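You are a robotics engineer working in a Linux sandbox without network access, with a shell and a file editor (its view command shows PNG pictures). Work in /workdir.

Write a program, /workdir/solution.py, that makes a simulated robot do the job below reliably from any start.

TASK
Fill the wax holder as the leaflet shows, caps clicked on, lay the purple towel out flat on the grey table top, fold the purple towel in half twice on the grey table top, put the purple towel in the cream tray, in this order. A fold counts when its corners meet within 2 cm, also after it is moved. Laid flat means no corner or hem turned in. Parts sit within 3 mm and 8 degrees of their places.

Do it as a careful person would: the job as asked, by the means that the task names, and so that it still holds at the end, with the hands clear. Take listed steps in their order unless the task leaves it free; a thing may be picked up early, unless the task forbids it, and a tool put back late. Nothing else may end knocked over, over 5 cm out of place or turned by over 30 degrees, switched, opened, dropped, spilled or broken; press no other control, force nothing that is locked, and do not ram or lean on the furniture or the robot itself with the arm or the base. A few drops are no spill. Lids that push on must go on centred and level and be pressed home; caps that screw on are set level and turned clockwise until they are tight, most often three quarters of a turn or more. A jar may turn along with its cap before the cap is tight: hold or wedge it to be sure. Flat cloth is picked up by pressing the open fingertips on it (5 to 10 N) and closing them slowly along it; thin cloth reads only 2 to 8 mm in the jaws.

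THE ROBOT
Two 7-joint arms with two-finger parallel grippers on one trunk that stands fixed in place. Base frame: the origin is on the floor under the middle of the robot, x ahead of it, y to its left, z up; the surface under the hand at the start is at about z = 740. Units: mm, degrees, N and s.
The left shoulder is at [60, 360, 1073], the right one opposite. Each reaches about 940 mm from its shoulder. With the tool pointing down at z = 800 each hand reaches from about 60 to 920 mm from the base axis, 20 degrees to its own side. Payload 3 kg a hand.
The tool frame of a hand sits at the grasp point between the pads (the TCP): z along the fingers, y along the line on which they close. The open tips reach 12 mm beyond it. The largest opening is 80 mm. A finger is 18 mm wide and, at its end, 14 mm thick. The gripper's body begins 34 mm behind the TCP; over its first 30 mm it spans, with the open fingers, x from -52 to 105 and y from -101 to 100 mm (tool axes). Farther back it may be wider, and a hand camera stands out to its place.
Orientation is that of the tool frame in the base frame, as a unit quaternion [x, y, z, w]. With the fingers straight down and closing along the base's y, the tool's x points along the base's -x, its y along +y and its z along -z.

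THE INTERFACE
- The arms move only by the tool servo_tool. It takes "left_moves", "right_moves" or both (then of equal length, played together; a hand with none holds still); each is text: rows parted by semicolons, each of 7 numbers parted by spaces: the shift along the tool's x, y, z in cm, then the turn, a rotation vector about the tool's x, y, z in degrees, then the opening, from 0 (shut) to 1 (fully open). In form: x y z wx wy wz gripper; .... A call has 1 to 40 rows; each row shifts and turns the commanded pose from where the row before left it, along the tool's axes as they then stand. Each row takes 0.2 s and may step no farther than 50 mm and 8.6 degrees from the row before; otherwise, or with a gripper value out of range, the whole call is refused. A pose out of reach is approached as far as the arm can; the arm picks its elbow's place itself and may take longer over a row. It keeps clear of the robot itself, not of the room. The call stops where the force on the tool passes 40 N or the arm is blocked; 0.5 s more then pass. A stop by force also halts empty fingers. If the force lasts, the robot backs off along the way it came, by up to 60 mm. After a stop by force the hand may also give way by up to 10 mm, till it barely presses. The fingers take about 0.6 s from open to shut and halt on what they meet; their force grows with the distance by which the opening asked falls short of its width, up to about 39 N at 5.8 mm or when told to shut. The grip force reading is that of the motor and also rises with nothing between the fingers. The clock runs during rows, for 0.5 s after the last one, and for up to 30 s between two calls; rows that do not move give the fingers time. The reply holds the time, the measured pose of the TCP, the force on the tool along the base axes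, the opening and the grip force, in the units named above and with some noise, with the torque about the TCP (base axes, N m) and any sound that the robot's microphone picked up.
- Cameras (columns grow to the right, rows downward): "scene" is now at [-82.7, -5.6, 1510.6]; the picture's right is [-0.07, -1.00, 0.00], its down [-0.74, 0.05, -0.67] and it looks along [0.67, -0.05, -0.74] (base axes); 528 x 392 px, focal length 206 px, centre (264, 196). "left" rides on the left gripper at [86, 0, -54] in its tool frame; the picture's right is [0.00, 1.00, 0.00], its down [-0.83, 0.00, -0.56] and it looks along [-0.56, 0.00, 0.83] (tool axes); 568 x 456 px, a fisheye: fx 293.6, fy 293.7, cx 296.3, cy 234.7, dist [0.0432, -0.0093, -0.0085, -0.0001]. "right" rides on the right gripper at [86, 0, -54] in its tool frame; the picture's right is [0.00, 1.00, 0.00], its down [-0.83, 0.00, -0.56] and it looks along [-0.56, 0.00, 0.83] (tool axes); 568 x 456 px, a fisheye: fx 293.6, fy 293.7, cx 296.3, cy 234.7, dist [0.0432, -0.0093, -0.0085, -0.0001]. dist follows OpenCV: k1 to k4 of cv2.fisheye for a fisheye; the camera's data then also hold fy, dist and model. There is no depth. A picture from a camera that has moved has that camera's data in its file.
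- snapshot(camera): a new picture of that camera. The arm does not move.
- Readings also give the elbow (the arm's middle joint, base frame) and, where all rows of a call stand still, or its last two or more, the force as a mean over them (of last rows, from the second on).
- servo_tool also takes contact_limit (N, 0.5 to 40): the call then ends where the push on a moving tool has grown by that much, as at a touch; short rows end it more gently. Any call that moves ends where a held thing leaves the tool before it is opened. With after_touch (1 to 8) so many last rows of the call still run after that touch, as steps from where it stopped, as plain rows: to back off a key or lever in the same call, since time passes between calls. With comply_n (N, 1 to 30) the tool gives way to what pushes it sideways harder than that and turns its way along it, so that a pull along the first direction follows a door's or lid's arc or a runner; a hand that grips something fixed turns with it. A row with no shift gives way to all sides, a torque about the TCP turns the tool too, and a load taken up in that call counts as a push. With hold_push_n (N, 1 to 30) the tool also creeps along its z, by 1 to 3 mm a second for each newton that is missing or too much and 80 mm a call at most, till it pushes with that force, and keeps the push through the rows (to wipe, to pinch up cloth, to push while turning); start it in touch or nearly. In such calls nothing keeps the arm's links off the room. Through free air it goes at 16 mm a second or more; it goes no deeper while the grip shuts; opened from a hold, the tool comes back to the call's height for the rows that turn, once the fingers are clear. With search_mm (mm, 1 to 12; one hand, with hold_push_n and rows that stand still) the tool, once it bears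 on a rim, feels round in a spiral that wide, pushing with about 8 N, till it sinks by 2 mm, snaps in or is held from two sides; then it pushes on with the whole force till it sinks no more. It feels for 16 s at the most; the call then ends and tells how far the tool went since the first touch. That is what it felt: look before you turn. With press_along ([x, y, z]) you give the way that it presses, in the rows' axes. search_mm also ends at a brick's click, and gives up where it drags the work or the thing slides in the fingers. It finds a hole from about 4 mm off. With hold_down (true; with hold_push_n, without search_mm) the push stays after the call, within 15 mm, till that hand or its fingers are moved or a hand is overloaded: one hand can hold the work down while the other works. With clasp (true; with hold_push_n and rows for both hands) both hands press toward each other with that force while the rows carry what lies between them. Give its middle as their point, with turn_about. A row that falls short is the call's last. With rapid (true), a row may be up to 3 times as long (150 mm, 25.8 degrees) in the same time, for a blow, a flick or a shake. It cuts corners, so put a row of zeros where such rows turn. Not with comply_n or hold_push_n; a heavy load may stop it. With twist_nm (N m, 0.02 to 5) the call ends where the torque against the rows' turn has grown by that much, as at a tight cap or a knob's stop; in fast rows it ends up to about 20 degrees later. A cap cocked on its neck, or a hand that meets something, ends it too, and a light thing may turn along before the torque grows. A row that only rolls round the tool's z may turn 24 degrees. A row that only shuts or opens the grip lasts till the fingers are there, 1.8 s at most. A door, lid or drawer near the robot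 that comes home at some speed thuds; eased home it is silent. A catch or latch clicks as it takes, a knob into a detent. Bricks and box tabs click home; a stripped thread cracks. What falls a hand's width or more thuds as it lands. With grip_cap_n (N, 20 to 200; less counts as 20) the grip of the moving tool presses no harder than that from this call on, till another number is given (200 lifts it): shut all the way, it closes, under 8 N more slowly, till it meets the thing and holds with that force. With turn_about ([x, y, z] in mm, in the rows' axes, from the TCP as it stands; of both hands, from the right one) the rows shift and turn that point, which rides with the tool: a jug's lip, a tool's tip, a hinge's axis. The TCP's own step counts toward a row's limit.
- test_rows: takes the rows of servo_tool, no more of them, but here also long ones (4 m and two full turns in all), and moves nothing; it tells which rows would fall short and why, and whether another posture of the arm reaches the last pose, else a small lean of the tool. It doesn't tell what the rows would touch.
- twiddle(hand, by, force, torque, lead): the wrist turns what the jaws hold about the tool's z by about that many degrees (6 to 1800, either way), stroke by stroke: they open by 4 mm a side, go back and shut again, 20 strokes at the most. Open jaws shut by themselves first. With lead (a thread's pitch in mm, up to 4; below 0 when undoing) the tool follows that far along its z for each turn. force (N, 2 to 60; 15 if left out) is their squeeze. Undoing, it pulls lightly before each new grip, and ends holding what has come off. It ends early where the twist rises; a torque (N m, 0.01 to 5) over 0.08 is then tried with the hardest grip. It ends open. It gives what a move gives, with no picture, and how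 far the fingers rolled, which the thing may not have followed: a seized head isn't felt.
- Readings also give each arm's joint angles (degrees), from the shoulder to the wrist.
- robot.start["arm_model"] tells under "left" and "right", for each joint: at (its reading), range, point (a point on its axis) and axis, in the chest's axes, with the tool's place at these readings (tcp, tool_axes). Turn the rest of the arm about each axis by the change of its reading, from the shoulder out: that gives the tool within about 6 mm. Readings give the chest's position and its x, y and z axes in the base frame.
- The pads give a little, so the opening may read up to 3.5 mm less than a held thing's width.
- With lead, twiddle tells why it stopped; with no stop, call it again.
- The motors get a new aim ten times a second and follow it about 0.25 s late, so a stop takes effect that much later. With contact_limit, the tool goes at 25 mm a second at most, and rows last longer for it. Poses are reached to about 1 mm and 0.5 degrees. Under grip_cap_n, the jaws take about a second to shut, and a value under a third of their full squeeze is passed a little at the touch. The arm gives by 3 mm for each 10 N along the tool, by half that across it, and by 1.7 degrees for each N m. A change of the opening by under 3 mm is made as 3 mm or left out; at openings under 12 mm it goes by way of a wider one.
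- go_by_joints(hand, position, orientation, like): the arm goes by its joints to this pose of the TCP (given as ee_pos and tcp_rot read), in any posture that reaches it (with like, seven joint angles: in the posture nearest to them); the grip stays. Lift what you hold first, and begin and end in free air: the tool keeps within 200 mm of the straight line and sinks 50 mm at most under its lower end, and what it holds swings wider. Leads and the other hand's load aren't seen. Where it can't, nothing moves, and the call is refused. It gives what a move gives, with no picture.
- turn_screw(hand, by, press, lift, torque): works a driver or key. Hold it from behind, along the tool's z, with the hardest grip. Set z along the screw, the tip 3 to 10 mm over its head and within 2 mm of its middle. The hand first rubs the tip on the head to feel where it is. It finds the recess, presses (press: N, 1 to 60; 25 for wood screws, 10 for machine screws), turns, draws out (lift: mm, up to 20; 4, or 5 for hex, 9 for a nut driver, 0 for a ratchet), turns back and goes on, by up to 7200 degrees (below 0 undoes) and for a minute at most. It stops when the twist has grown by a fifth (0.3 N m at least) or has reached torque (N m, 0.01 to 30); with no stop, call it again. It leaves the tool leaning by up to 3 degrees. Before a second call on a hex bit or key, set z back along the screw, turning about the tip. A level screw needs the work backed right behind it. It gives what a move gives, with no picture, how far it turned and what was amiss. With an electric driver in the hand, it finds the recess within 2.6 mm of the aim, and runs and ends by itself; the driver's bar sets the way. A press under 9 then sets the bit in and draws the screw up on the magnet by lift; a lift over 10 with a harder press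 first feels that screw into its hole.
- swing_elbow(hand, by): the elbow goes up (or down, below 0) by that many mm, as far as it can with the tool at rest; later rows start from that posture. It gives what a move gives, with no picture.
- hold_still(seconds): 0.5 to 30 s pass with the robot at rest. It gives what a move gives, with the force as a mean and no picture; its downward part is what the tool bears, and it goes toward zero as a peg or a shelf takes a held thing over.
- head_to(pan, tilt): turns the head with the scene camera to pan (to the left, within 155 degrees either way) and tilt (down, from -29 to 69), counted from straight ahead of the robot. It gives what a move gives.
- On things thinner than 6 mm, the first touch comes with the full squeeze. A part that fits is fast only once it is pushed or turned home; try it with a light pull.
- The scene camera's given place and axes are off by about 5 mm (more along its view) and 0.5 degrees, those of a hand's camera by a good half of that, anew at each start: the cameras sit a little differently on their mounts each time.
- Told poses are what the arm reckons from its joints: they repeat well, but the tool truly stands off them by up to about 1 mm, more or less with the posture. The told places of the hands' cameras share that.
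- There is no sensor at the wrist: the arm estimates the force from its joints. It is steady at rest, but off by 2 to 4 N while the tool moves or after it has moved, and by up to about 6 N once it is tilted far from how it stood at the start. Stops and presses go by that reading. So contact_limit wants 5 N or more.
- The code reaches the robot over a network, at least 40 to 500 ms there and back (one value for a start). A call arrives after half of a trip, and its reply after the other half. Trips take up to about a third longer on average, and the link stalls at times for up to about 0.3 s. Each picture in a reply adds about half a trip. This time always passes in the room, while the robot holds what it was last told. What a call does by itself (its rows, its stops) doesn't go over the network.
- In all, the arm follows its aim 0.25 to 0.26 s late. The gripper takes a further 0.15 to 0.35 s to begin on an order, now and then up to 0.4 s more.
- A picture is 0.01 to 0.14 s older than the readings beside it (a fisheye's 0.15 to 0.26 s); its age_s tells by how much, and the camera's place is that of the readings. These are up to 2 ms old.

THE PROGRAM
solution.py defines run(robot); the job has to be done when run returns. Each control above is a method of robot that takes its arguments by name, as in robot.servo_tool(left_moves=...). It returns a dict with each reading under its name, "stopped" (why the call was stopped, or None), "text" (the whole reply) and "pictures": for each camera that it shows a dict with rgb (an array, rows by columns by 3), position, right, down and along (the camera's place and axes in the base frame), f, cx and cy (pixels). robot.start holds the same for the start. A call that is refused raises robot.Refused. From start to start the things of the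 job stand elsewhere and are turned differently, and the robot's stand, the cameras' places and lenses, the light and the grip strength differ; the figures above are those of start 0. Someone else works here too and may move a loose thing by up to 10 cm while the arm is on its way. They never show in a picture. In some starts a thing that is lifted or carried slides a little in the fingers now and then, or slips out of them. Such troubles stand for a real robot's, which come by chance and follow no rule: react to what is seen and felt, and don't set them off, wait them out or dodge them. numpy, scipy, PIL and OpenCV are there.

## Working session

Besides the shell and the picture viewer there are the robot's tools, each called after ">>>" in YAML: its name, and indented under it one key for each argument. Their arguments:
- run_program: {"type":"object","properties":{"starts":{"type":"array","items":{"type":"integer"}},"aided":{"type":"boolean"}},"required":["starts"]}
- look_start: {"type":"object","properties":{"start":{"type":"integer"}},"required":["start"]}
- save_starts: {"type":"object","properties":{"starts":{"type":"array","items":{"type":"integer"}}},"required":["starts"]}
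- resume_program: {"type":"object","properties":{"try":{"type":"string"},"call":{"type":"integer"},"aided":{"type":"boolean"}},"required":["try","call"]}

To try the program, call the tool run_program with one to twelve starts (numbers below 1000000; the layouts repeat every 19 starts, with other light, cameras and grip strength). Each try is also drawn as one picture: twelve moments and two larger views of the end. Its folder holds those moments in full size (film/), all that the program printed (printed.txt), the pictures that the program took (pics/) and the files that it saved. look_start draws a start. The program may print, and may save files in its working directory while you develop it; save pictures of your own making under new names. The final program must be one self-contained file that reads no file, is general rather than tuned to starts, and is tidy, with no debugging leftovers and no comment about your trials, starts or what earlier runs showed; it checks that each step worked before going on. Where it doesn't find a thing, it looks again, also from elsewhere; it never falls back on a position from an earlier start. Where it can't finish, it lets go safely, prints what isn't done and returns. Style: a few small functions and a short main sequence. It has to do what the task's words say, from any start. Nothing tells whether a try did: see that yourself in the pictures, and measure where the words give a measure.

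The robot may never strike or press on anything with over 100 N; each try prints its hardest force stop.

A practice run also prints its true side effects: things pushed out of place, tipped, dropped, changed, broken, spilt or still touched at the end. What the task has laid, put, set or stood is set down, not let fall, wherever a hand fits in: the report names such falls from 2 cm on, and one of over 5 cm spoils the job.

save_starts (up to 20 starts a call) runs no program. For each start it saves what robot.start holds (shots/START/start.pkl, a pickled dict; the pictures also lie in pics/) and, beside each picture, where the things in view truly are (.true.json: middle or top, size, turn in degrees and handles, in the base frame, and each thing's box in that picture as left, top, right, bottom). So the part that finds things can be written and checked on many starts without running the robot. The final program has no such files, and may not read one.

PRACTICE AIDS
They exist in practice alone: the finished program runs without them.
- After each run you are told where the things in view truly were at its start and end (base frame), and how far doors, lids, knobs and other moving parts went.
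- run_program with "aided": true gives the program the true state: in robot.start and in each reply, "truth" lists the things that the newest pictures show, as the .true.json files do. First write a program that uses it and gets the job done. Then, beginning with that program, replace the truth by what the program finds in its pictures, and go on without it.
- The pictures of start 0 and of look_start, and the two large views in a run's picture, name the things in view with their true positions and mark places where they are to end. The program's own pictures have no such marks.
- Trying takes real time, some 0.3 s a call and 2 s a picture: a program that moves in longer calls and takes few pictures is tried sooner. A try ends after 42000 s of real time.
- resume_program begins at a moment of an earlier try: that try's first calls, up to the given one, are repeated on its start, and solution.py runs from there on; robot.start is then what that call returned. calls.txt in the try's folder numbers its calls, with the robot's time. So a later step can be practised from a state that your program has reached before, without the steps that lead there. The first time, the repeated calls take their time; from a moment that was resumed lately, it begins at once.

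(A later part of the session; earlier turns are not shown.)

```bash
cd /workdir && cat src/f_sight.py src/f_towel.py
```

```text
# ---------------------------------------------------------------- seeing the towel

TOWEL_LENGTH, TOWEL_WIDTH = 409.0, 296.0
Tip = namedtuple("Tip", "doubt index point outward")


def towel_outline(views, middle, height):
    """The towel's outline at a height above the table, counter-clockwise, a point for each millimetre."""
    grid = middle + 1.5 * np.stack(np.mgrid[-260:260, -260:260], -1)
    cloth = np.full(grid.shape[:2], 2.0)
    for view in views:
        pixels, seen = view.level_plane(grid, height)
        cloth = np.where(seen, np.minimum(cloth, sample(view.likeness("purple"), pixels)), cloth)
    points = largest_patch(ndimage.binary_closing((cloth > 0.5) & (cloth < 2), iterations=2), grid)
    if len(points) < 100:
        raise Surprise("the towel is not in view")
    points = ndimage.gaussian_filter1d(points, 1.2, axis=0, mode="wrap")
    points = points[::int(np.sign(cv2.contourArea(points.astype(np.float32), oriented=True)))]
    run = np.r_[0, np.cumsum(np.linalg.norm(np.diff(points, axis=0), axis=1))]
    return np.stack([np.interp(np.arange(run[-1] + 1), run, column) for column in points.T], 1)


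def tip_at(outline, index):
    """Judge a point of an outline as a corner of the towel: two straight hems that meet about square."""
    hems = [np.take(outline, index + way * np.arange(6, 40), 0, mode="wrap") - outline[index] for way in (1, -1)]
    doubt, runs = 0, []
    for hem in hems:
        run = unit(hem[17:].mean(0) - hem[:17].mean(0))
        aside = hem @ [run[1], -run[0]]
        doubt, runs = doubt + 4 * aside.std() + 2 * abs(aside.mean()), runs + [run]
    angle = (heading(runs[1]) - heading(runs[0])) % 360
    return Tip(doubt + max(0.6 * (angle - 90), 0.2 * (85 - angle), 0), index, outline[index], -unit(runs[0] + runs[1]))


def tips_of(outline):
    """The places where an outline may show a corner of the towel."""
    tips = [tip_at(outline, index) for index in range(len(outline))]
    doubts = np.array([tip.doubt for tip in tips])
    return [tips[i] for i in np.flatnonzero(doubts == ndimage.minimum_filter1d(doubts, 51, mode="wrap")) if doubts[i] < 50]


def bulk_at(views, tip):
    """How much the cloth at a tip stands up from the table, as a fold does and a corner doesn't."""
    inward = [about("z", turn).apply(at(-tip.outward, 0))[:2] for turn in (-20, 0, 20)]
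    spots = np.concatenate([tip.point + depth * np.array(inward) for depth in range(8, 33, 6)])
    high, low = ([view.project(np.insert(spots, 2, TABLE + height, axis=1)) for view in views] for height in (35, 5))
    filled = np.min([sample(view.likeness("purple"), pixels) for view, pixels in zip(views, high)], axis=0)
    shades = [np.log(sample(view.soft, pixels).sum(1) + 1) for view, pixels in zip(views, low)]
    return filled.mean() + 1.5 * (shades[0] - shades[-1]).std()


def corners_in(outline):
    """The corners of an outline that is about a rectangle: near left, near right, far right, far left."""
    turn = about("z", wrap(cv2.minAreaRect(outline.astype(np.float32))[2], 90)).as_matrix()[:2, :2]
    return outline[(outline @ turn @ np.array([[-1, -1, 1, 1], [1, -1, -1, 1]])).argmax(0)]


def sides_of(corners):
    """The lengths of the near, right, far and left sides."""
    return np.linalg.norm(np.roll(corners, -1, 0) - corners, axis=1)


def ahead_of(corners):
    return unit(corners[2:].sum(0) - corners[:2].sum(0))


def doubt_at(outline, point):
    return tip_at(outline, np.linalg.norm(outline - point, axis=1).argmin()).doubt


def area_of(outline):
    """The share of the whole towel that an outline takes in."""
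    return cv2.contourArea(outline.astype(np.float32)) / TOWEL_LENGTH / TOWEL_WIDTH


def lies_flat(outline):
    """Whether an outline is that of the whole towel, long side ahead, with no corner or hem turned in."""
    corners = corners_in(outline)
    return (area_of(outline) > 0.975 and max(doubt_at(outline, corner) for corner in corners) < 25
            and np.allclose(sides_of(corners), [TOWEL_WIDTH - 2, TOWEL_LENGTH + 3] * 2, atol=17))


# ---------------------------------------------------------------- handling the towel

AHEAD, ACROSS = np.eye(3)[:2]
PINCH_LEVEL = TABLE + 15
# The course that lays the hanging towel toward the robot: how far ahead of the near hem's place, and how high.
COURSE = [(440, 1180), (440, 1155), (300, 1050), (185, 950), (97, 850), (60, 795), (40, 768)]
Corner = namedtuple("Corner", "hand tip hem")


def leaning(hand, pos, rot, most=55):
    """A pose of the tool, leant ahead or back as little as lets the arm reach it with ease."""
    poses = [(abs(angle), Pose(pos, about("y", angle) * rot)) for angle in sorted(range(-most, most + 1, 5), key=abs)]
    return min(poses, key=lambda pose: 1.5 * pose[0] + strain(hand, pose[1]))[1]


def lane_of(bench):
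    """The right and left bounds of the free stretch of table between the tray and the holder."""
    return bench.tray.apply(TRAY.skin)[:, 1].max(), bench.holder.apply(HOLDER.skin)[:, 1].min()


def leaflet_foot(bench, y):
    """How far ahead the towel can lie at a place in the lane."""
    ends = bench.leaflet.apply(LEAFLET.solids[0].corners[[2, 1]])
    return np.interp([y - TOWEL_WIDTH / 2, y + TOWEL_WIDTH / 2], ends[:, 1], ends[:, 0]).min()


def far_limit(bench, y):
    """How far ahead the upright hands can work at a place in the lane."""
    return min(745, leaflet_foot(bench, y) - 105)


def towel_place(bench):
    """Where the middle of the flat towel's near hem is to lie, for the hands to work on it most easily."""
    right, left = lane_of(bench)
    spaces, options = [bench.space(hand=hand) for hand in SIDE], []
    for y in np.arange(right + 155, max(left - 150, right + 160), 8):
        x, far = min(max(bench.corner[0] + 20, 300), leaflet_foot(bench, y) - TOWEL_LENGTH - 3), far_limit(bench, y)
        costs = [space.cost(Pose(np.array([ahead, y + side * 125, z]), facing(-90 * side)), 50)
                 for space, side in zip(spaces, SIDE.values())
                 for ahead, z in ((x + 15, 760), (x + 60, 795), (x + 100, 850), (far - 90, 850), (far - 35, 772))]
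        options.append((np.minimum(costs, 200).sum() + abs(y) / 5 + max(0, right + 195 - y), x, y))
    return np.array(min(options)[1:])


def carry(bench, ways, **limits):
    """Move hands that hold the towel."""
    arrived = bench.rig.move(ways, **{"step": 18, **limits})
    if not all(bench.rig.holds(hand) for hand in ways):
        raise Surprise("the towel slipped out")
    return arrived


def look_down(bench):
    """The views of both hands from above the towel."""
    rig, (x, y), ways = bench.rig, bench.towel, {}
    for hand, side in SIDE.items():
        if rig.flipped(hand):
            step_aside(bench, hand)
        above = np.array([np.clip(x, 400, 720), np.clip(y, -330, 250) + 110 * side, 1000])
        ways[hand] = [Way(at(rig.pos(hand), max(rig.pos(hand)[2], 950))),
                      Way(*leaning(hand, above, facing(-90 * side, -10)), 80)]
    rig.move(ways)
    return [rig.look(hand) for hand in SIDE]


def overlook(bench, height=4):
    """Find the towel's outline at a height above the table."""
    for _ in range(3):
        middle, bench.views = bench.towel, look_down(bench)
        outline = towel_outline(bench.views, middle, height)
        bench.towel = (outline.min(0) + outline.max(0)) / 2
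        if np.linalg.norm(bench.towel - middle) < 70:
            break
    return outline


def step_aside(bench, hand):
    bench.hand = hand
    bench.park()


def release(bench, hands, opening, onward=np.zeros(3)):
    """Open the jaws, the trailing finger at rest, and leave upward, brushing the hem onward."""
    rig = bench.rig
    stops = [(opening / 2, 0), (opening / 2, 0), (opening / 2, 0), (opening / 2, 12), (55, 20), (55, 85)]
    rig.move({hand: [Way(*leaning(hand, rig.pos(hand) + by * onward + lift * UP, rig.rot(hand), 20 * (lift > 0)), opening)
                     for by, lift in stops] for hand in hands}, step=20)


def slide(bench, starts, ways):
    """Press on the cloth with the open fingertips and slide it over the table."""
    rig, hands = bench.rig, list(starts)
    if rig.move({hand: [Way(*start.raised(130), 80), Way(*start.raised(20))] for hand, start in starts.items()}):
        rig.move({hand: [Way(*start)] for hand, start in starts.items()}, step=5, contact_limit=6)
        rig.stay(hands, rows=4, hold_push_n=4)
        rig.move({hand: [Way(at(way.pos, rig.pos(hand)[2]), way.rot) for way in ways[hand]] for hand in hands},
                 step=12, turn=6, hold_push_n=4)
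        release(bench, hands, 80)


def pinch(bench, tools, opening, push, least=0):
    """Press the open fingertips on the cloth and shut them along it; tell whether all hands hold enough of it."""
    rig, hands = bench.rig, list(tools)
    if not rig.move({hand: [Way(*tool.raised(70), opening), Way(*tool.raised(30))] for hand, tool in tools.items()}):
        return False
    rig.move({hand: [Way(*tool)] for hand, tool in tools.items()}, step=5, contact_limit=10)
    rig.stay(hands, rows=4, hold_push_n=push)
    rig.stay(hands, 0, hold_push_n=push)
    rig.move({hand: [Way(tool.pos + 22 * UP)] for hand, tool in tools.items()}, step=10)
    rig.stay(hands, 0)
    if all(rig.holds(hand) and rig.width(hand) > least for hand in hands):
        return True
    release(bench, hands, opening)


def corner_pinch(tip, turn, tilt):
    """The pose of the tool at a corner, turned from its bisector toward one of the hems."""
    inward = heading(tip.outward) + 180
    return Pose(at(tip.point, PINCH_LEVEL) + about("z", inward + turn / 4).apply([29, 0, 0]), facing(inward + turn, tilt))


def corner_pinches(bench, hand, tip, hem):
    """Turns and tilts with which a hand can take a corner, the best first; hem is 1 or -1 for the hem to close across."""
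    space, options = bench.space(hand=hand), []
    for turn, tilt in product((-60, -45, -30, 30, 45, 60), range(-30, 41, 10)):
        cost = space.cost(corner_pinch(tip, turn, tilt).raised(4), 60)
        options.append((cost + abs(tilt) + 2 * min(abs(turn + 45 * hem), 50), turn, tilt))
    return ranked(options)


def choose_corners(bench, outline, tried):
    """The likeliest two corners of a short hem, the far one first; failing that, one corner to draw the towel out by.

    What was tried before on a towel that lay much the same way counts for less.
    """
    options, corners = [], {hand: [] for hand in SIDE}
    for tip in tips_of(outline):
        doubt = tip.doubt + 16 * bulk_at(bench.views, tip) + 30 * (tip.point[0] < bench.corner[0])
        for hand, hem in product(SIDE, (1, -1)):
            for cost, _, _ in corner_pinches(bench, hand, tip, hem)[:1]:
                corners[hand].append((doubt + cost / 12, Corner(hand, tip, hem)))
                options.append((doubt + cost / 12 + 65, [Corner(hand, tip, hem)]))
    for (one, left), (other, right) in product(*corners.values()):
        length, span = left.hem * (right.tip.index - left.tip.index) % len(outline), left.tip.point - right.tip.point
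        if left.hem != right.hem and np.linalg.norm(span) > 170 and span[1] > -0.2 * abs(span[0]):
            misfit = max((length - 295) / 5, (275 - length) / 8, 0)
            options.append((one + other + misfit + 4 * right.hem, [left, right][::1 if span[0] > 0 else -1]))

    def mark(chosen):
        return np.r_[np.mean([corner.tip.point for corner in chosen], axis=0), 100 * len(chosen), 1000 * area_of(outline)]

    options = [(cost + 30 * sum(np.allclose(mark(chosen), old, atol=40) for old in tried), chosen) for cost, chosen in options]
    if not options:
        raise Surprise("the towel can't be reached")
    tried.append(mark(ranked(options)[0][1]))
    return ranked(options)[0][1]


def take_corner(bench, hand, tip, hem):
    """Pinch a corner, with a fresh close look before each try."""
    rig = bench.rig

    def approach(turn, tilt):
        tool = corner_pinch(tip, turn, tilt)
        return [Way(at(rig.pos(hand), 915)), Way(at(tool.pos, 915), tool.rot, 52), Way(at(tool.pos, 840)), Way(*tool)]

    for opening in (52, 58, 46):
        grip = next((grip for _, *grip in corner_pinches(bench, hand, tip, hem) if rig.can(hand, approach(*grip))), None)
        if grip is None or not rig.move({hand: approach(*grip)[:-1]}):
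            break
        tips = tips_of(towel_outline([rig.look(hand)], tip.point, 6))
        again = min(tips, key=lambda one: one.doubt + np.linalg.norm(one.point - tip.point) / 2, default=None)
        if again is None or np.linalg.norm(again.point - tip.point) > 45:
            break
        tip, swing = again, wrap(heading(again.outward) - heading(tip.outward))
        if pinch(bench, {hand: corner_pinch(tip, grip[0] - swing + np.clip(swing, -15, 15), grip[1])}, opening, 7):
            return
    raise Surprise("the towel's corner can't be taken")


def make_room(bench, corner):
    """Swing and lean the hand that holds one corner aside, as far as the other hand needs for the next."""
    hand, pivot, options = OTHER[corner.hand], corner.tip.point, []
    tool, needed = bench.rig.tool(hand), corner_pinch(corner.tip, *corner_pinches(bench, *corner)[0][1:])
    hem = at(tool.pos[:2] - pivot, 0)
    for lean, swing in product((0, 10, 20, 30), (0, 15)):
        turn = about("z", np.clip(wrap(90 * SIDE[hand] - heading(hem)), -swing, swing))
        aside = Pose(at(pivot, 805) + 0.93 * turn.apply(hem), about("x", -lean * SIDE[hand]) * turn * tool.rot)
        room = min(gap(BODY, needed.raised(by).inv().apply(aside.apply(HAND.skin))) for by in (0, 80, 160))
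        options.append((bench.space(hand=hand).cost(aside, 20) + (lean + swing) / 2 - 3 * min(room, 40), aside))
    for _, aside in ranked(options)[:1]:
        carry(bench, {hand: [Way(*aside)]})


def take_corners(bench, corners):
    step_aside(bench, OTHER[corners[0].hand])
    take_corner(bench, *corners[0])
    for corner in corners[1:]:
        make_room(bench, corner)
        take_corner(bench, *corner)


def draw_nearer(bench, outline):
    """Slide a spread towel whose best corners lie too far ahead toward the robot; tell whether that was needed."""
    corners = corners_in(outline)
    near_flaw, _, far_flaw, _ = abs(sides_of(corners) - TOWEL_WIDTH) + [
        doubt_at(outline, corners[i]) + doubt_at(outline, corners[i - 3]) for i in range(4)]
    y = corners[2:, 1].mean()
    by = corners[2:, 0].max() - far_limit(bench, y) - 35
    if by < 15 or far_flaw > min(45, near_flaw - 15) or area_of(outline) < 0.6:
        return False
    starts = {hand: Pose(np.array([far_limit(bench, y) - 5, y + 85 * side, PINCH_LEVEL]), facing(-90 * side))
              for hand, side in SIDE.items()}
    slide(bench, starts, {hand: [Way(start.pos - by * AHEAD)] for hand, start in starts.items()})
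    return True


def abreast(hands, x, y, z, span):
    """Ways that hold the towel's corners side by side, with the jaws across the hem."""
    return {hand: Way(*leaning(hand, np.array([x, y + SIDE[hand] * span / 2, z]), facing(-90 * SIDE[hand])))
            for hand in hands}


def in_step(stops):
    """Each hand's ways, from a list of stops for the hands together."""
    return {hand: [stop[hand] for stop in stops] for hand in stops[0]}


def hang(bench, hands):
    """Lift the held corners till the towel hangs, and stretch the hem between them; return the hands' span."""
    rig, y, span = bench.rig, bench.place[1], 190 * (len(hands) - 1)
    x = np.clip(bench.place[0] + 200, 500, 620)
    lifted, ends = {hand: Way(at(rig.pos(hand), 900), rig.rot(hand)) for hand in hands}, abreast(hands, x, y, 1180, span)
    half = {hand: path(hand, lifted[hand], [ends[hand]], np.inf, np.inf, 2)[0] for hand in hands}
    middle = np.mean([way.pos for way in half.values()], axis=0)
    half = {hand: Way(middle + max(span / 2, np.linalg.norm(way.pos - middle)) * unit(way.pos - middle), way.rot)
            for hand, way in half.items()}
    if carry(bench, in_step([lifted, half, ends])) and span:
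        carry(bench, in_step([abreast(hands, x, y, 1180, 290)]), step=2, contact_limit=5)
        span = rig.pos("left")[1] - rig.pos("right")[1] - 6
    return span


def lay_down(bench):
    """Lay what the hands hold of the towel at its place, drawing it toward the robot."""
    for _ in SIDE:
        hands = [hand for hand in SIDE if bench.rig.holds(hand)]
        if not hands:
            return
        x, y = bench.place
        with looking_again():
            if len(hands) == 1:
                step_aside(bench, OTHER[hands[0]])
            span = hang(bench, hands)
            stops = [abreast(hands, min(x + ahead, 945 if span else 860), y, z, span) for ahead, z in COURSE]
            if not (carry(bench, in_step(stops), step=15) or carry(bench, in_step(stops[-3:]))):
                carry(bench, {hand: [Way(at(bench.rig.pos(hand), 790))] for hand in hands})
            release(bench, hands, 26, -AHEAD)
            bench.towel = np.array([x + TOWEL_LENGTH / 2, y])


def lay_flat(bench):
    """Lay the towel out, again if need be, till it is flat; return its outline."""
    tried = []
    for _ in range(14):
        with looking_again():
            outline = overlook(bench)
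            if lies_flat(outline):
                return outline
            if draw_nearer(bench, outline):
                outline = overlook(bench)
            take_corners(bench, choose_corners(bench, outline, tried))
        lay_down(bench)
    raise Failed("the towel does not lie flat")
```

```bash
cd /workdir && cat dev/tr.py dev/x8.py dev/fl.py dev/x5.py dev/x7.py dev/tw.py dev/hook.py dev/run1.py dev/truthy.py
```

```text
def scoop_ways(pivot, base, openings, h=10):
    """base: upright orientation whose +y points to the outer finger"""
    ways = []
    for o in openings:
        rot = base * about('x', np.degrees(np.arcsin(h / (max(o, 22) + 14))))
        ways.append(Way(pivot - rot.apply([0, -max(o, 14) / 2, 12]), rot, o))
    return ways
def trial(bench, side, along, push, opening=76, gap0=4, h=10):
    rig = bench.rig
    o = overlook(bench, 15); c = corners_in(o); ahead = ahead_of(c); M = np.array([ahead, [-ahead[1], ahead[0]]]).T
    print('before', stack(M))
    turn = about('z', heading(ahead))
    if side == 'left': d = turn.apply([0, 1, 0]); base = turn * facing(0); edge = c[3] - along * ahead
    if side == 'right': d = turn.apply([0, -1, 0]); base = turn * facing(0) * about('z', 180); edge = c[2] - along * ahead
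    assert base.apply([0, 1, 0]) @ d > 0.9
    pivot = at(edge, TABLE + h) - (opening - gap0) * d
    first = scoop_ways(pivot, base, [opening], h)[0]
    rig.move({'left': [Way(np.array([480, 400, 1060.]))]})
    rig.move({'right': [Way(at(first.pos, 900), first.rot, opening), Way(first.pos + 30 * UP)]})
    rig.move({'right': [first]}, step=5, contact_limit=10)
    rig.stay(['right'], rows=4, hold_push_n=push); z0 = rig.pos('right')[2] - first.pos[2]; rig.look('right')
    pivot = pivot + z0 * UP
    rig.move({'right': scoop_ways(pivot, base, [*np.arange(opening - 4, 12, -4), 0], h)}, hold_push_n=push)
    rig.stay(['right'], 0); last = scoop_ways(pivot, base, [0], h)[0]; z1 = rig.pos('right') - last.pos; rig.look('right')
    print('z', r1(z0), r1(z1), 'w', rig.width('right'), stack(M))
    p = rig.pos('right')
    rig.move({'right': [Way(p + 40 * UP - 5 * d), Way(p + 120 * UP - 40 * d), Way(p + 230 * UP - 100 * d)]}, step=18); rig.look('right')
    print('hang w', rig.width('right'), stack(M))
    rig.move({'right': [Way(p + 200 * UP - 150 * d), Way(p + 130 * UP - 90 * d), Way(p + 65 * UP - 35 * d), Way(p + 25 * UP - 10 * d), Way(p + 3 * UP)]}, step=15)
    rig.move({'right': scoop_ways(pivot + 3 * UP, base, np.arange(24, opening + 1, 6), h)})
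    rig.move({'right': [Way(rig.pos('right') + 90 * UP)]}, step=15); rig.look('right')
    print('after', stack(M))
    bench.towel = c.mean(0)
def run(robot):
    bench = resumed(robot, '049_start183'); bench.towel = np.array([495, -60.]); ORDER[:] = [3, 0, 1, 2]
    trial(bench, 'left', 45, 8)
    trial(bench, 'left', 45, 8, 60)
FL = {}
_so = swing_over
def swing_over(bench, starts, far, ahead, how, shares):
    rig = bench.rig
    if shares[0] < 0.2: FL['start'] = {h: rig.pos(h) for h in SIDE}; FL['w'] = [rig.width(h) for h in SIDE]
    else: FL['seen'] = far.copy(); FL['mid'] = own()[0]
    _so(bench, starts, far, ahead, how, shares)
    FL['end'] = {h: rig.pos(h) for h in SIDE}
_fold = fold
def fold(bench, outline, how):
    FL.clear(); FL['pre'] = own()[0]
    try: return _fold(bench, outline, how)
    finally:
        t = own()[0]
        if t is not None and FL.get('mid') is not None:
            pre, mid = FL['pre'], FL['mid']; s = 'F%d w%s' % (how.layers, FL['w'])
            if how.layers == 1:
                far = sorted(np.argsort(-pre[:, 0])[:2], key=lambda i: -pre[i, 1]); near = sorted(np.argsort(pre[:, 0])[:2], key=lambda i: -pre[i, 1])
                FL1[:] = near
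                side = unit((mid[far[0]] - mid[far[1]])[:2]); M = np.array([[side[1], -side[0]], side]).T
                for k, h in enumerate(SIDE):
                    f = mid[far[k], :2]
                    s += ' | %s L%.0f seen%s end%s moved%s err%s' % (h[0], ((f - FL['start'][h][:2]) @ M)[0], ri((FL['seen'][k] - f) @ M), ri((FL['end'][h][:2] - f) @ M), ri((t[far[k], :2] - f) @ M), ri((t[near[k]] - t[far[k]])[:2] @ M))
            else:
                far = np.argsort(-pre[:, 0])[:2]; near = np.argsort(pre[:, 0])[:2]
                ob, ib = sorted(far, key=lambda i: pre[i, 2]); ot, it = sorted(near, key=lambda i: pre[i, 2]); ORDER[:] = [ob, ib, it, ot]
                side = unit(FL['seen'][0] - FL['seen'][1]); M = np.array([[side[1], -side[0]], side]).T; f = mid[ob, :2]
                s += ' pre far%s near%s | L%.0f seen%s mid%s end%s moved%s | %s' % (ri((pre[ib] - pre[ob])[:2] @ M), ri((pre[it] - pre[ot])[:2] @ M), ((f - FL['start']['left'][:2]) @ M)[0], ri((FL['seen'][0] - f) @ M), ri((mid[ib, :2] - f) @ M), ri((FL['end']['left'][:2] - f) @ M), ri((t[ob, :2] - f) @ M), stack(M))
            print(s); LOG(s)
FL1, ORDER = [], []
def stack(M):
    t = own()[0]; o = ORDER or list(np.argsort(t[:, 2]))
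    return 'ib,it,ot %s max %.0f' % (ri((t[o[1:]] - t[o[0]])[:, :2] @ M), max(np.linalg.norm((t[i] - t[j])[:2]) for i in range(4) for j in range(i)))
_pit = put_in_tray
def put_in_tray(bench, outline):
    try: return _pit(bench, outline)
    finally:
        if own()[0] is not None:
            s = 'TRAY ' + stack(TRAYM(bench)); print(s); LOG(s)
def TRAYM(bench):
    x = bench.tray.rot.apply([1, 0, 0])[:2]; return np.array([[-x[1], x[0]], -x]).T
def dump(bench, name='state.pkl'):
    tp = lambda p: None if p is None else (p.pos, p.rot.as_quat())
    pickle.dump((bench.corner, tp(bench.holder), tp(bench.leaflet), tp(bench.tray), bench.rig.mount, SPY[0].n, SPY[0].k, bench.cloth), open(name, 'wb'))
def stage(name):
    f = globals()[name]
    def g(bench, *a):
        r = f(bench, *a); s = '== %s ok call %d t%.0f' % (name, SPY[0].n, bench.rig.now['time']); print(s); LOG(s); dump(bench); return r
    globals()[name] = g
for n in ('fill_holder', 'lay_flat', 'fold', 'spin', 'put_in_tray'): stage(n)
_run = run
def run(robot):
    SPY.append(Spy(robot)); _run(SPY[0])
    t, op = own()
    if t is not None: print('END own', ri(t), 'gaps', ri([np.linalg.norm((t[i] - t[j])[:2]) for i in range(4) for j in range(i)]))
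def run(robot):
    bench = resumed(robot); bench.cloth = at(bench.towel, 750)[None]
    try: put_towel_away(bench)
    except (Failed, Surprise) as e: print(repr(e))
    leave(bench)
    t, op = own()
    if t is not None: print('END own', ri(t), 'gaps', ri([np.linalg.norm((t[i] - t[j])[:2]) for i in range(4) for j in range(i)]))
def own(rig=None):
    t = [t for t in SPY[0].truth if 'towel' in t['name']]
    return (np.array(t[0]['own_corners']), t[0].get('lies_open')) if t else (None, None)
def ri(a): return str(np.round(np.asarray(a, float)).astype(int).tolist()).replace(' ', '')
_ov = overlook
def overlook(bench, height=4):
    o = _ov(bench, height); c = corners_in(o); t, op = own()
    s = 'OVER d%03d seen %s sides %s area %.3f' % (SPY[0].k, ri(c), ri(sides_of(c)), cv2.contourArea(o.astype(np.float32)) / 409 / 296)
    if t is not None: s += ' own %s open %s' % (ri(t), op)
    if t is not None: s += ' gaps %s' % ri([np.linalg.norm((t[i] - t[j])[:2]) for i in range(4) for j in range(i)])
    LOG(s)
    if LOUD: print(s)
    return o
_hp = hem_poses
def hem_poses(corners, *a):
    t, op = own(); s = '  hem %s own %s' % (ri(corners), None if t is None else ri(t)); LOG(s); return _hp(corners, *a)
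trace('choose_corners', lambda a, r: [(h, '%.0f' % t.doubt, ri(t.point), ri(heading(t.outward)), m) for h, t, m in r])
trace('lies_flat', lambda a, r: r)
for n in ('pinch', 'hang', 'take_corners', 'towel_place', 'draw_nearer'): trace(n, lambda a, r: r)
def resumed(robot, folder=None):
    import glob
    folder = folder or sorted(glob.glob('../*_start%d/state.pkl' % start_no()))[0].split('/')[1]
    SPY.append(Spy(robot)); rig = Rig(SPY[0]); bench = Bench(rig)
    st = pickle.load(open('../%s/state.pkl' % folder, 'rb'))
    P = lambda p: None if p is None else Pose(p[0], Rotation.from_quat(p[1]))
    bench.corner = np.array([st[0], 600.]) if np.ndim(st[0]) == 0 else st[0]
    bench.holder, bench.leaflet, bench.tray = map(P, st[1:4]); rig.mount.update(st[4])
    for p in bench.parts: p.placed = p.snapped = True
    bench.towel = np.array([bench.corner[0] + 190, bench.tray.pos[1] + 340])
    bench.place = towel_place(bench)
    return bench

_rel = release
def release(bench, hands, *a):
    if PICS:
        for h in hands: bench.rig.look(h)
    rig = bench.rig; LOG('REL d%03d %s' % (SPY[0].k, [(ri(rig.pos(h)), rig.width(h)) for h in hands]))
    _rel(bench, hands, *a)
PICS = False

LOUD = False
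_carry = carry
def carry(bench, ways, **k):
    r = _carry(bench, ways, **k)
    if PICS == 2:
        for h in ways: bench.rig.look(h)
    return r


# ================================================================ dev hooks
import os, time, pickle
VERB = False
def run_no(): return int(os.getcwd().split('/')[-1].split('_')[0])
def start_no(): return int(os.getcwd().split('start')[-1].split('_')[0])
def r1(v): return str(np.round(np.asarray(v, float), 1).tolist()).replace(' ', '')
TRUTH = {}
class Spy:
    def __init__(s, robot): s.r = robot; s.start = robot.start; s.Refused = robot.Refused; s.n = 0; s.k = 0; s.note(robot.start); s.log = open('log.txt', 'w')
    def note(s, r):
        seen = {}; s.truth = r.get('truth') or []
        for t in r.get('truth', []) or []: seen.setdefault(t['name'], []).append(t)
        TRUTH.update(seen); s.seen = seen
    def __getattr__(s, name):
        f = getattr(s.r, name)
        def call(**kw):
            r = f(**kw); s.n += 1
            if name == 'snapshot': s.note(r)
            known = ('time', 'left_', 'right_', 'chest', 'head pan', 'left joints', 'right joints', 'stops so far')
            e = [l for l in r['text'].split('\n') if not l.startswith(known)]
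            line = '%d %s %s' % (s.n, name, {k: v for k, v in kw.items() if not k.endswith('moves')})
            for h in ('left', 'right'):
                if h + '_moves' in kw and h + '_ee_pos' in r:
                    line += ' | %s n%d %s F%s w%s/%s j%s' % (h[0], kw[h + '_moves'].count(';') + 1, r1(r[h + '_ee_pos']), r1(r[h + '_contact_force']), r[h + '_grip_width'], r[h + '_gripper_force'], str(np.round(r[h + '_joint angles']).astype(int).tolist()).replace(' ', ''))
            line += ' t%s %s' % (r.get('time'), e if name != 'snapshot' else '')
            s.log.write(line + '\n'); s.log.flush()
            if VERB: print(line)
            return r
        return call
def say(rig, *a):
    print(*a); rig.robot.log.write('   # ' + ' '.join(map(str, a)) + '\n')
def trace(name, show=lambda a, r: '', loud=False):
    f = globals()[name]
    def g(*a, **k):
        t0 = time.time()
        try: r = f(*a, **k)
        except Exception as e: LOG('%s RAISED %r' % (name, e)); raise
        LOG('%s %.1fs %s' % (name, time.time() - t0, show(a, r)))
        if loud: print(' ', name, show(a, r))
        return r
    globals()[name] = g
SPY = []
def LOG(s): SPY[0].log.write('   # ' + s + '\n'); SPY[0].log.flush()
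def ps(p): return 'None' if p is None else '%s y%.0f t%.0f' % (r1(p.pos), heading(p.rot.apply([1, 0, 0])), p.tilt())
_fit = fit
def fit(views, kind, pose, *a, **k):
    r = _fit(views, kind, pose, *a, **k)
    if (len(views) == 1 and k.get('frame') is None) or k.get('calibrate'): LOG('fit %s -> %s d%s sc %.2f n%d' % (kind.name, ps(r.pose), r1(r.pose.pos - pose.pos), r.score, r.seen))
    return r
trace('search', lambda a, r: '%s %s sc %.2f' % (a[1].name, ps(r.pose), r.score))
trace('choose_grip', lambda a, r: '%s c%.0f %s side %d' % (a[1].kind.name, r.cost, ps(r.tool), r.side))
trace('pick_up'); trace('put_down'); trace('lower_in'); trace('on_its_seat', lambda a, r: r); trace('best_hand', lambda a, r: r); trace('press_cap_home'); trace('press', lambda a, r: r)
_ns = note_sliding
def note_sliding(bench, view):
    h = bench.hold; _ns(bench, view)
    if bench.hold is not h: d = bench.hold.pose.pos - h.pose.pos; print('SLID', h.part.kind.name, r1(d), r1((bench.hold.pose.rot * h.pose.rot.inv()).as_rotvec(degrees=True))); LOG('SLID')
_look = Rig.look
def look(self, hand):
    v = _look(self, hand); SPY[0].k = getattr(SPY[0], 'k', 0) + 1
    pickle.dump((hand, v.lens, SPY[0].truth, v.tool.pos, v.tool.rot.as_quat(), self.width(hand), self.mount[hand].copy()), open('d%03d.pkl' % SPY[0].k, 'wb')); LOG('look d%03d' % SPY[0].k)
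    return v
Rig.look = look

trace('slide_of', lambda a, r: r1(r))
trace('calibrated', lambda a, r: r1(a[0][0].mount))
NAMES = {YELLOW: 'yellow wax cartridge', PINK: 'pink wax cartridge', TALC: 'blue talc shaker', OIL: 'green oil bottle', TALC_CAP: 'talc cap', CAP: 'cartridge cap', HOLDER: 'wooden holder', LEAFLET: 'waxing leaflet', TRAY: 'cream tray'}
def tpose(t): return standing(t['centre'][0], t['centre'][1], t['yaw'] + (90 if t['name'] in ('waxing leaflet', 'cream tray') else 0), t['foot_top_z'][0])
def leaflet_pts(t): return tpose(t).apply(LEAFLET.skin)
def views_of(D, mount): return [View(d[1], Pose(d[3], Rotation.from_quat(d[4])), d[5], mount) for d in D]
def truths(D):
    T = {}
    for d in D:
        for t in d[2]:
            if 'size' in t and 'centre' in t: T[t['name'], tuple(np.round(np.array(t['centre']) / 10))] = t
    return list(T.values())
def draw(view, things, scale=1):
    im = cv2.resize(view.rgb.clip(0, 255).astype(np.uint8), None, fx=scale, fy=scale, interpolation=cv2.INTER_CUBIC)
    for kind, pose in things:
        for s in kind.solids:
            marks, out = outline_in(view, s, pose, things)
            for p, o in zip((view.project(pose.apply(marks)) + .5) * scale - .5, out):
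                cv2.line(im, tuple(np.round(p).astype(int).tolist()), tuple(np.round(p + 2 * o).astype(int).tolist()), (255, 0, 0), 1)
    return im[::-1, ::-1]
```

```bash
cd /workdir && cat src/b_things.py src/d_plan.py
```

```text
# ---------------------------------------------------------------- things

def box(length, width, x=0.0, y=0.0):
    return np.array([[1, 1], [-1, 1], [-1, -1], [1, -1]]) * [length / 2, width / 2] + [x, y]


def disc(diameter, x=0.0, y=0.0):
    angles = np.radians(np.arange(0, 360, 11.25))
    return np.c_[np.cos(angles), np.sin(angles)] * diameter / 2 + [x, y]


def between(start, end, spacing):
    count = int(np.ceil(np.linalg.norm(end - start) / spacing))
    return start + (np.arange(count)[:, None] + 0.5) / count * (end - start)


class Solid:
    """A convex body of one colour, drawn between an outline at its foot and one at its top."""

    def __init__(self, colour, outline, foot, top, taper=(1, 1), lean=0):
        self.colour, self.outline, self.foot, self.top, self.taper = colour, outline, foot, top, taper
        count, middle = len(outline), outline.mean(0)
        low = np.c_[outline, [foot] * count]
        high = np.c_[middle + (outline - middle) * taper + [lean, 0], [top] * count]
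        walls = np.cross(np.roll(low, -1, 0) - low, high - low)
        self.normals = np.r_[walls / np.linalg.norm(walls, axis=1)[:, None], [-UP, UP]]
        self.offsets = (self.normals * np.r_[low, low[:1], high[:1]]).sum(1)
        self.corners = np.r_[low, high]
        edges = [edge for i in range(count) for edge in (
            (low[i - 1], low[i], (i - 1) % count, count), (high[i - 1], high[i], (i - 1) % count, count + 1),
            (low[i], high[i], (i - 1) % count, i))]
        spacing = max(4, np.ptp(outline) / 50)
        marks = [(point, a, b) for start, end, a, b in edges for point in between(start, end, spacing)]
        self.marks = np.array([mark[0] for mark in marks])
        self.faces = np.array([mark[1:] for mark in marks])

    def shifted(self, by):
        return Solid(self.colour, self.outline + by[:2], self.foot + by[2], self.top + by[2], self.taper)

    def depth(self, points):
        """How far the points lie inside."""
        return (self.offsets - points @ self.normals.T).min(-1)

    def blocks(self, eye, points):
        """Whether the body stands between the eye and each point."""
        rate = (points - eye) @ self.normals.T
        share = (self.offsets - 0.3 - self.normals @ eye) / np.where(abs(rate) < 1e-9, 1e-9, rate)
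        return np.where(rate < 0, share, 0).max(1) < np.where(rate > 0, share, 1).min(1).clip(max=1)


class Kind:
    """A sort of thing: its solids, the heights to grip it at and the other ways it may lie."""

    def __init__(self, name, solids, grips=(), falls=()):
        self.name, self.solids, self.grips = name, solids, grips
        self.hollow, self.in_shade = name.endswith("cap"), self
        self.height = max(solid.top for solid in solids)
        self.round = len(solids[0].outline) > 4
        self.spins = range(0, 360, 15 if self.round else 180)
        self.skin = thinned(np.concatenate([np.r_[s.corners, s.marks, faces_of(s)] for s in solids]))
        self.middle = self.height / 2 * UP
        self.rests = [standing(0, 0)] + [self.resting(rot) for rot in falls]

    def resting(self, rot):
        return Pose(at(-rot.apply(self.solids[0].corners.mean(0)), TABLE - rot.apply(self.skin)[:, 2].min()), rot)


def faces_of(solid):
    """Points spread over the walls of a solid."""
    low, high = np.split(solid.corners, 2)
    rings = [low + s * (high - low) for s in np.linspace(0, 1, int((solid.top - solid.foot) / 14) + 2)]
    return np.concatenate([between(ring[i - 1], ring[i], 14) for ring in rings for i in range(len(ring))])


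def thinned(points):
    return points[np.sort(np.unique(np.round(points / 7), axis=0, return_index=True)[1])]


def cartridge(colour):
    solids = [Solid(colour, box(43.4, 22.6), 0.3, 100), Solid("white", box(39.5, 18), 100, 114),
              Solid(colour, box(34, 11), 114, 120, (1, 0.6))]
    return Kind(colour + " cartridge", solids, (93, 99), (ON_FACE, ON_SIDE))


ON_FACE, ON_SIDE, UPSIDE_DOWN = about("x", 90), about("y", 90), about("x", 180)
HOLES = [box(46.4, 25.4, -36, 32), box(46.4, 25.4, 36, 32), disc(36.4, -36, -26), disc(46.4, 36, -26)]
HOLDER = Kind("holder", [Solid("wood", box(148, 124), 0, 34)] + [Solid("dark", hole, 33, 34) for hole in HOLES])
YELLOW, PINK = cartridge("yellow"), cartridge("pink")
TALC = Kind("talc shaker", [Solid("blue", disc(44), 1.5, 70), Solid("white", disc(37.5), 70, 81)], (60, 66, 83), (ON_FACE,))
OIL = Kind("oil bottle", [Solid("green", disc(33.5), 1.5, 64), Solid(None, disc(33.5), 64, 80, (0.5, 0.5)),
                          Solid("green", disc(20), 80, 96)], (92,), (ON_FACE,))
TALC_CAP = Kind("talc cap", [Solid("blue", disc(44), 0, 16.5)], (14,), (ON_FACE,))
CAP = Kind("cartridge cap", [Solid("white", box(44, 23), 0, 26)], (16, 19), (ON_FACE, ON_SIDE))
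CAP.in_shade = Kind("cartridge cap", [Solid("shaded", box(44, 23), 0, 26)])
CAP.rim = Kind("rim", [Solid("rim", box(42.5, 21.5), 0, 26)])
CAP.rim.rests = [CAP.resting(UPSIDE_DOWN)]
TALC_CAP.rim = Kind("rim", [Solid("rim", disc(42.5), 0, 16.5)])
TRAY = Kind("tray", [Solid("white", box(275, 235), 0, 28)])
LEAFLET = Kind("leaflet", [Solid("white", box(193, 420), 0, 265, (0.02, 1), 54)])

# The leaflet's steps: each part with its place in the holder's frame.
STEPS = [(YELLOW, (-36, 32, 6)), (PINK, (36, 32, 6)), (TALC, (36, -26, 6)), (OIL, (-36, -26, 6)),
         (TALC_CAP, (36, -26, 76)), (CAP, (-36, 32, 106)), (CAP, (36, 32, 106))]

# The hand as boxes (lowest corner, highest corner) in the tool frame: palm, back, camera, wrist.
BODY = np.array([[[-22, -102, -112], [22, 102, -34]], [[-52, -18, -86], [0, 18, -44]],
                 [[0, -22, -100], [106, 22, -37]], [[-55, -90, -230], [55, 90, -104]]], float)


def fingers(opening):
    half = opening / 2
    one = np.array([[[-9, half, -6], [9, half + 14, 12]], [[-11, half + 4, -34], [11, half + 27, -6]]])
    return np.concatenate([one, np.sort(one * [1, -1, 1], axis=1)])


def block(low, high):
    return Solid(None, box(*(high - low)[:2], *(high + low)[:2] / 2), low[2], high[2])


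HAND = Kind("hand", [block(low - 8, high + 8) for low, high in BODY])


# ---------------------------------------------------------------- planning

Grip = namedtuple("Grip", "cost tool width side")


def corners_of(boxes):
    return np.array([corner for low, high in boxes for corner in product(*zip(low, high))])


def gap(boxes, points):
    """The least distance from the boxes to the points."""
    points = points[(points ** 2).sum(1) < 260 ** 2]
    outside = np.maximum(boxes[:, None, 0] - points, points - boxes[:, None, 1]).clip(0)
    return np.sqrt((outside ** 2).sum(-1).min(initial=1e4))


def ranked(options):
    return sorted((option for option in options if np.isfinite(option[0])), key=lambda option: option[0])


def strain(hand, tool):
    """How awkward a pose of the tool is for the arm; infinite where it is out of reach."""
    wrist, out = wrist_of(hand, tool), unit(at(tool.pos - SHOULDER[hand], 0))
    roll = lean_and_yaw(hand, *tool)[1] - heading(out) + 45 * SIDE[hand]
    cramped = max(0, 255 - np.linalg.norm(wrist[:2]))
    if wrist @ out < 170 or not LEAST_REACH < np.linalg.norm(wrist) < 716 or abs(roll) > 158:
        return np.inf
    stretched = max(0, np.linalg.norm(wrist) - 680)
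    return stretched + cramped ** 2 / 40 + max(0, abs(roll) + cramped - 120) / 2 + abs(roll) / 50


@lru_cache
def ways_to_hold(kind):
    """Grips in a part's own frame, from its top and, for a cap, from its open end too."""
    found = []
    for side, height, tilt in product((0,) if kind.round else (0, 90), kind.grips, range(-180, 180, 5)):
        if abs(tilt) <= 65 or kind.hollow and abs(tilt) >= 120:
            outline = [solid for solid in kind.solids if solid.foot < height - 8][-1].outline
            width = np.ptp(outline[:, int(side == 0)])
            tool = Pose((height if abs(tilt) < 90 else kind.height - height) * UP, facing(side, tilt))
            skin = tool.inv().apply(kind.skin)
            if gap(BODY, skin) > 2.5 and gap(fingers(width + 2), skin) > 0.3:
                found.append(Grip(abs(wrap(tilt, 180)) + 1.5 * (height - kind.grips[0]), tool, width, side))
    return found


class Space:
    """The room that a hand has among obstacles, which are given as points."""

    def __init__(self, hand, obstacles):
        self.hand, self.obstacles = hand, obstacles

    def cost(self, tool, opening):
        """The cost of a pose of the hand; infinite where it can't be there."""
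        cost = strain(self.hand, tool)
        if np.isinf(cost) or tool.apply(corners_of(fingers(opening)))[:, 2].min() < TABLE + 1:
            return np.inf
        room = min(tool.apply(corners_of(BODY))[:, 2].min() - TABLE,
                   gap(np.concatenate([BODY, fingers(opening)]), tool.inv().apply(self.obstacles)))
        return np.inf if room < 3 else cost + 60 * np.exp(-room / 8)

    def grips(self, kind, pose):
        """For each way to hold a part, the easiest pose of the tool that takes it where it is."""
        turned = [pose * standing(0, 0, spin, 0) for spin in kind.spins]
        if kind.round and pose.tilt() > 45 and pose.tilt() < 135:
            turned = [one for one in turned if abs(one.rot.apply([0, 1, 0])[2]) < 0.05]
        for grip in ways_to_hold(kind):
            options = []
            for tool in (one * grip.tool for one in turned):
                if tool.tilt() < 119 or abs(tool.rot.apply([0, 1, 0])[2]) > 0.05:
                    continue
                lift = max(0, TABLE + 2.5 - tool.apply(corners_of(fingers(grip.width)))[:, 2].min(),
                           TABLE + 5 - tool.apply(corners_of(BODY))[:, 2].min())
                if lift < (5 if pose.tilt() < 45 else 9):
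                    cost = grip.cost + self.cost(tool.raised(lift), grip.width + 14) + 2 * lift
                    options.append(grip._replace(cost=cost, tool=tool.raised(lift)))
            yield from ranked(options)[:1]

    def seatings(self, kind, held, width, seat):
        """Poses of the tool that put a held part on its seat, the easiest first."""
        tools = [seat * standing(0, 0, spin, 0) * held.inv() for spin in kind.spins]
        return ranked((self.cost(tool, width + 8), tool) for tool in tools if tool.tilt() > 110)

    def set_downs(self, kind, held, width, spots):
        """Poses of the tool that stand a held part on the table, or lay it down if it is held upside down."""
        rest = kind.rests[int(held.tilt() < 90)]
        turns = [rest.rot * about("z", spin) * held.rot.inv() for spin in kind.spins]
        level = min(turns, key=lambda rot: 3 * abs(rot.apply([0, 1, 0])[2]) + rot.apply(UP)[2])
        if abs(level.apply([0, 1, 0])[2]) > 0.15:
            return []
        tilt = np.degrees(np.arctan2(-level.apply([1, 0, 0])[2], -level.apply(UP)[2]))
        depth, _, height = np.ptp((facing(0, tilt) * held.rot).apply(kind.skin), axis=0)
        settles = 0.6 * heading([height, depth]) * kind.hollow  # from this lean a cap drops level by itself
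        options = []
        for spot, yaw, lean in product(spots, range(0, 360, 45), {0, settles / 2, settles}):
            tool = Pose(0 * UP, facing(yaw, tilt - lean * np.sign(tilt)))
            points = (tool * held).apply(kind.skin)
            tool = Pose(at(spot - points.mean(0)[:2], TABLE - points[:, 2].min()), tool.rot)
            options.append((self.cost(tool, width + 20) + lean + abs(tilt) / 2, tool))
        return ranked(options)

    def eased(self, tool):
        """The pose shifted toward or away from the shoulder, to where the arm turns the hand freely."""
        out = (tool.pos - SHOULDER[self.hand]) * [1, 1, 0]
        reach = np.linalg.norm(out)
        return Pose(tool.pos + out * (np.clip(reach, 400, 620) / reach - 1), tool.rot)

    def route(self, start, end, load=None):
        """Ways from one pose to another: up, across above all parts and clear of the obstacles, and down.

        The load is given as points in the tool frame; it is allowed to hang lower than it was gripped.
        """
        boxes = np.array([*BODY, *fingers(80)] + ([] if load is None else [[load.min(0), load.max(0)]]))
        stops = [start, self.eased(start), self.eased(end), end]
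        poses = path(self.hand, Way(*start), [Way(*stop) for stop in stops], 25, 12)
        hang = min(pose.rot.apply(corners_of(boxes))[:, 2].min() for pose in poses) - 25 * (load is not None)
        lowest = max(ABOVE_PARTS - hang, start.pos[2], end.pos[2])
        for height in np.arange(lowest, max(lowest + 1, 1250), 15):
            frames = (Pose(at(pose.pos, height), pose.rot) for pose in poses)
            if all(gap(boxes, frame.inv().apply(self.obstacles)) > 10 for frame in frames):
                break
        return [Way(at(stop.pos, height), stop.rot) for stop in stops] + [Way(*end)]
```

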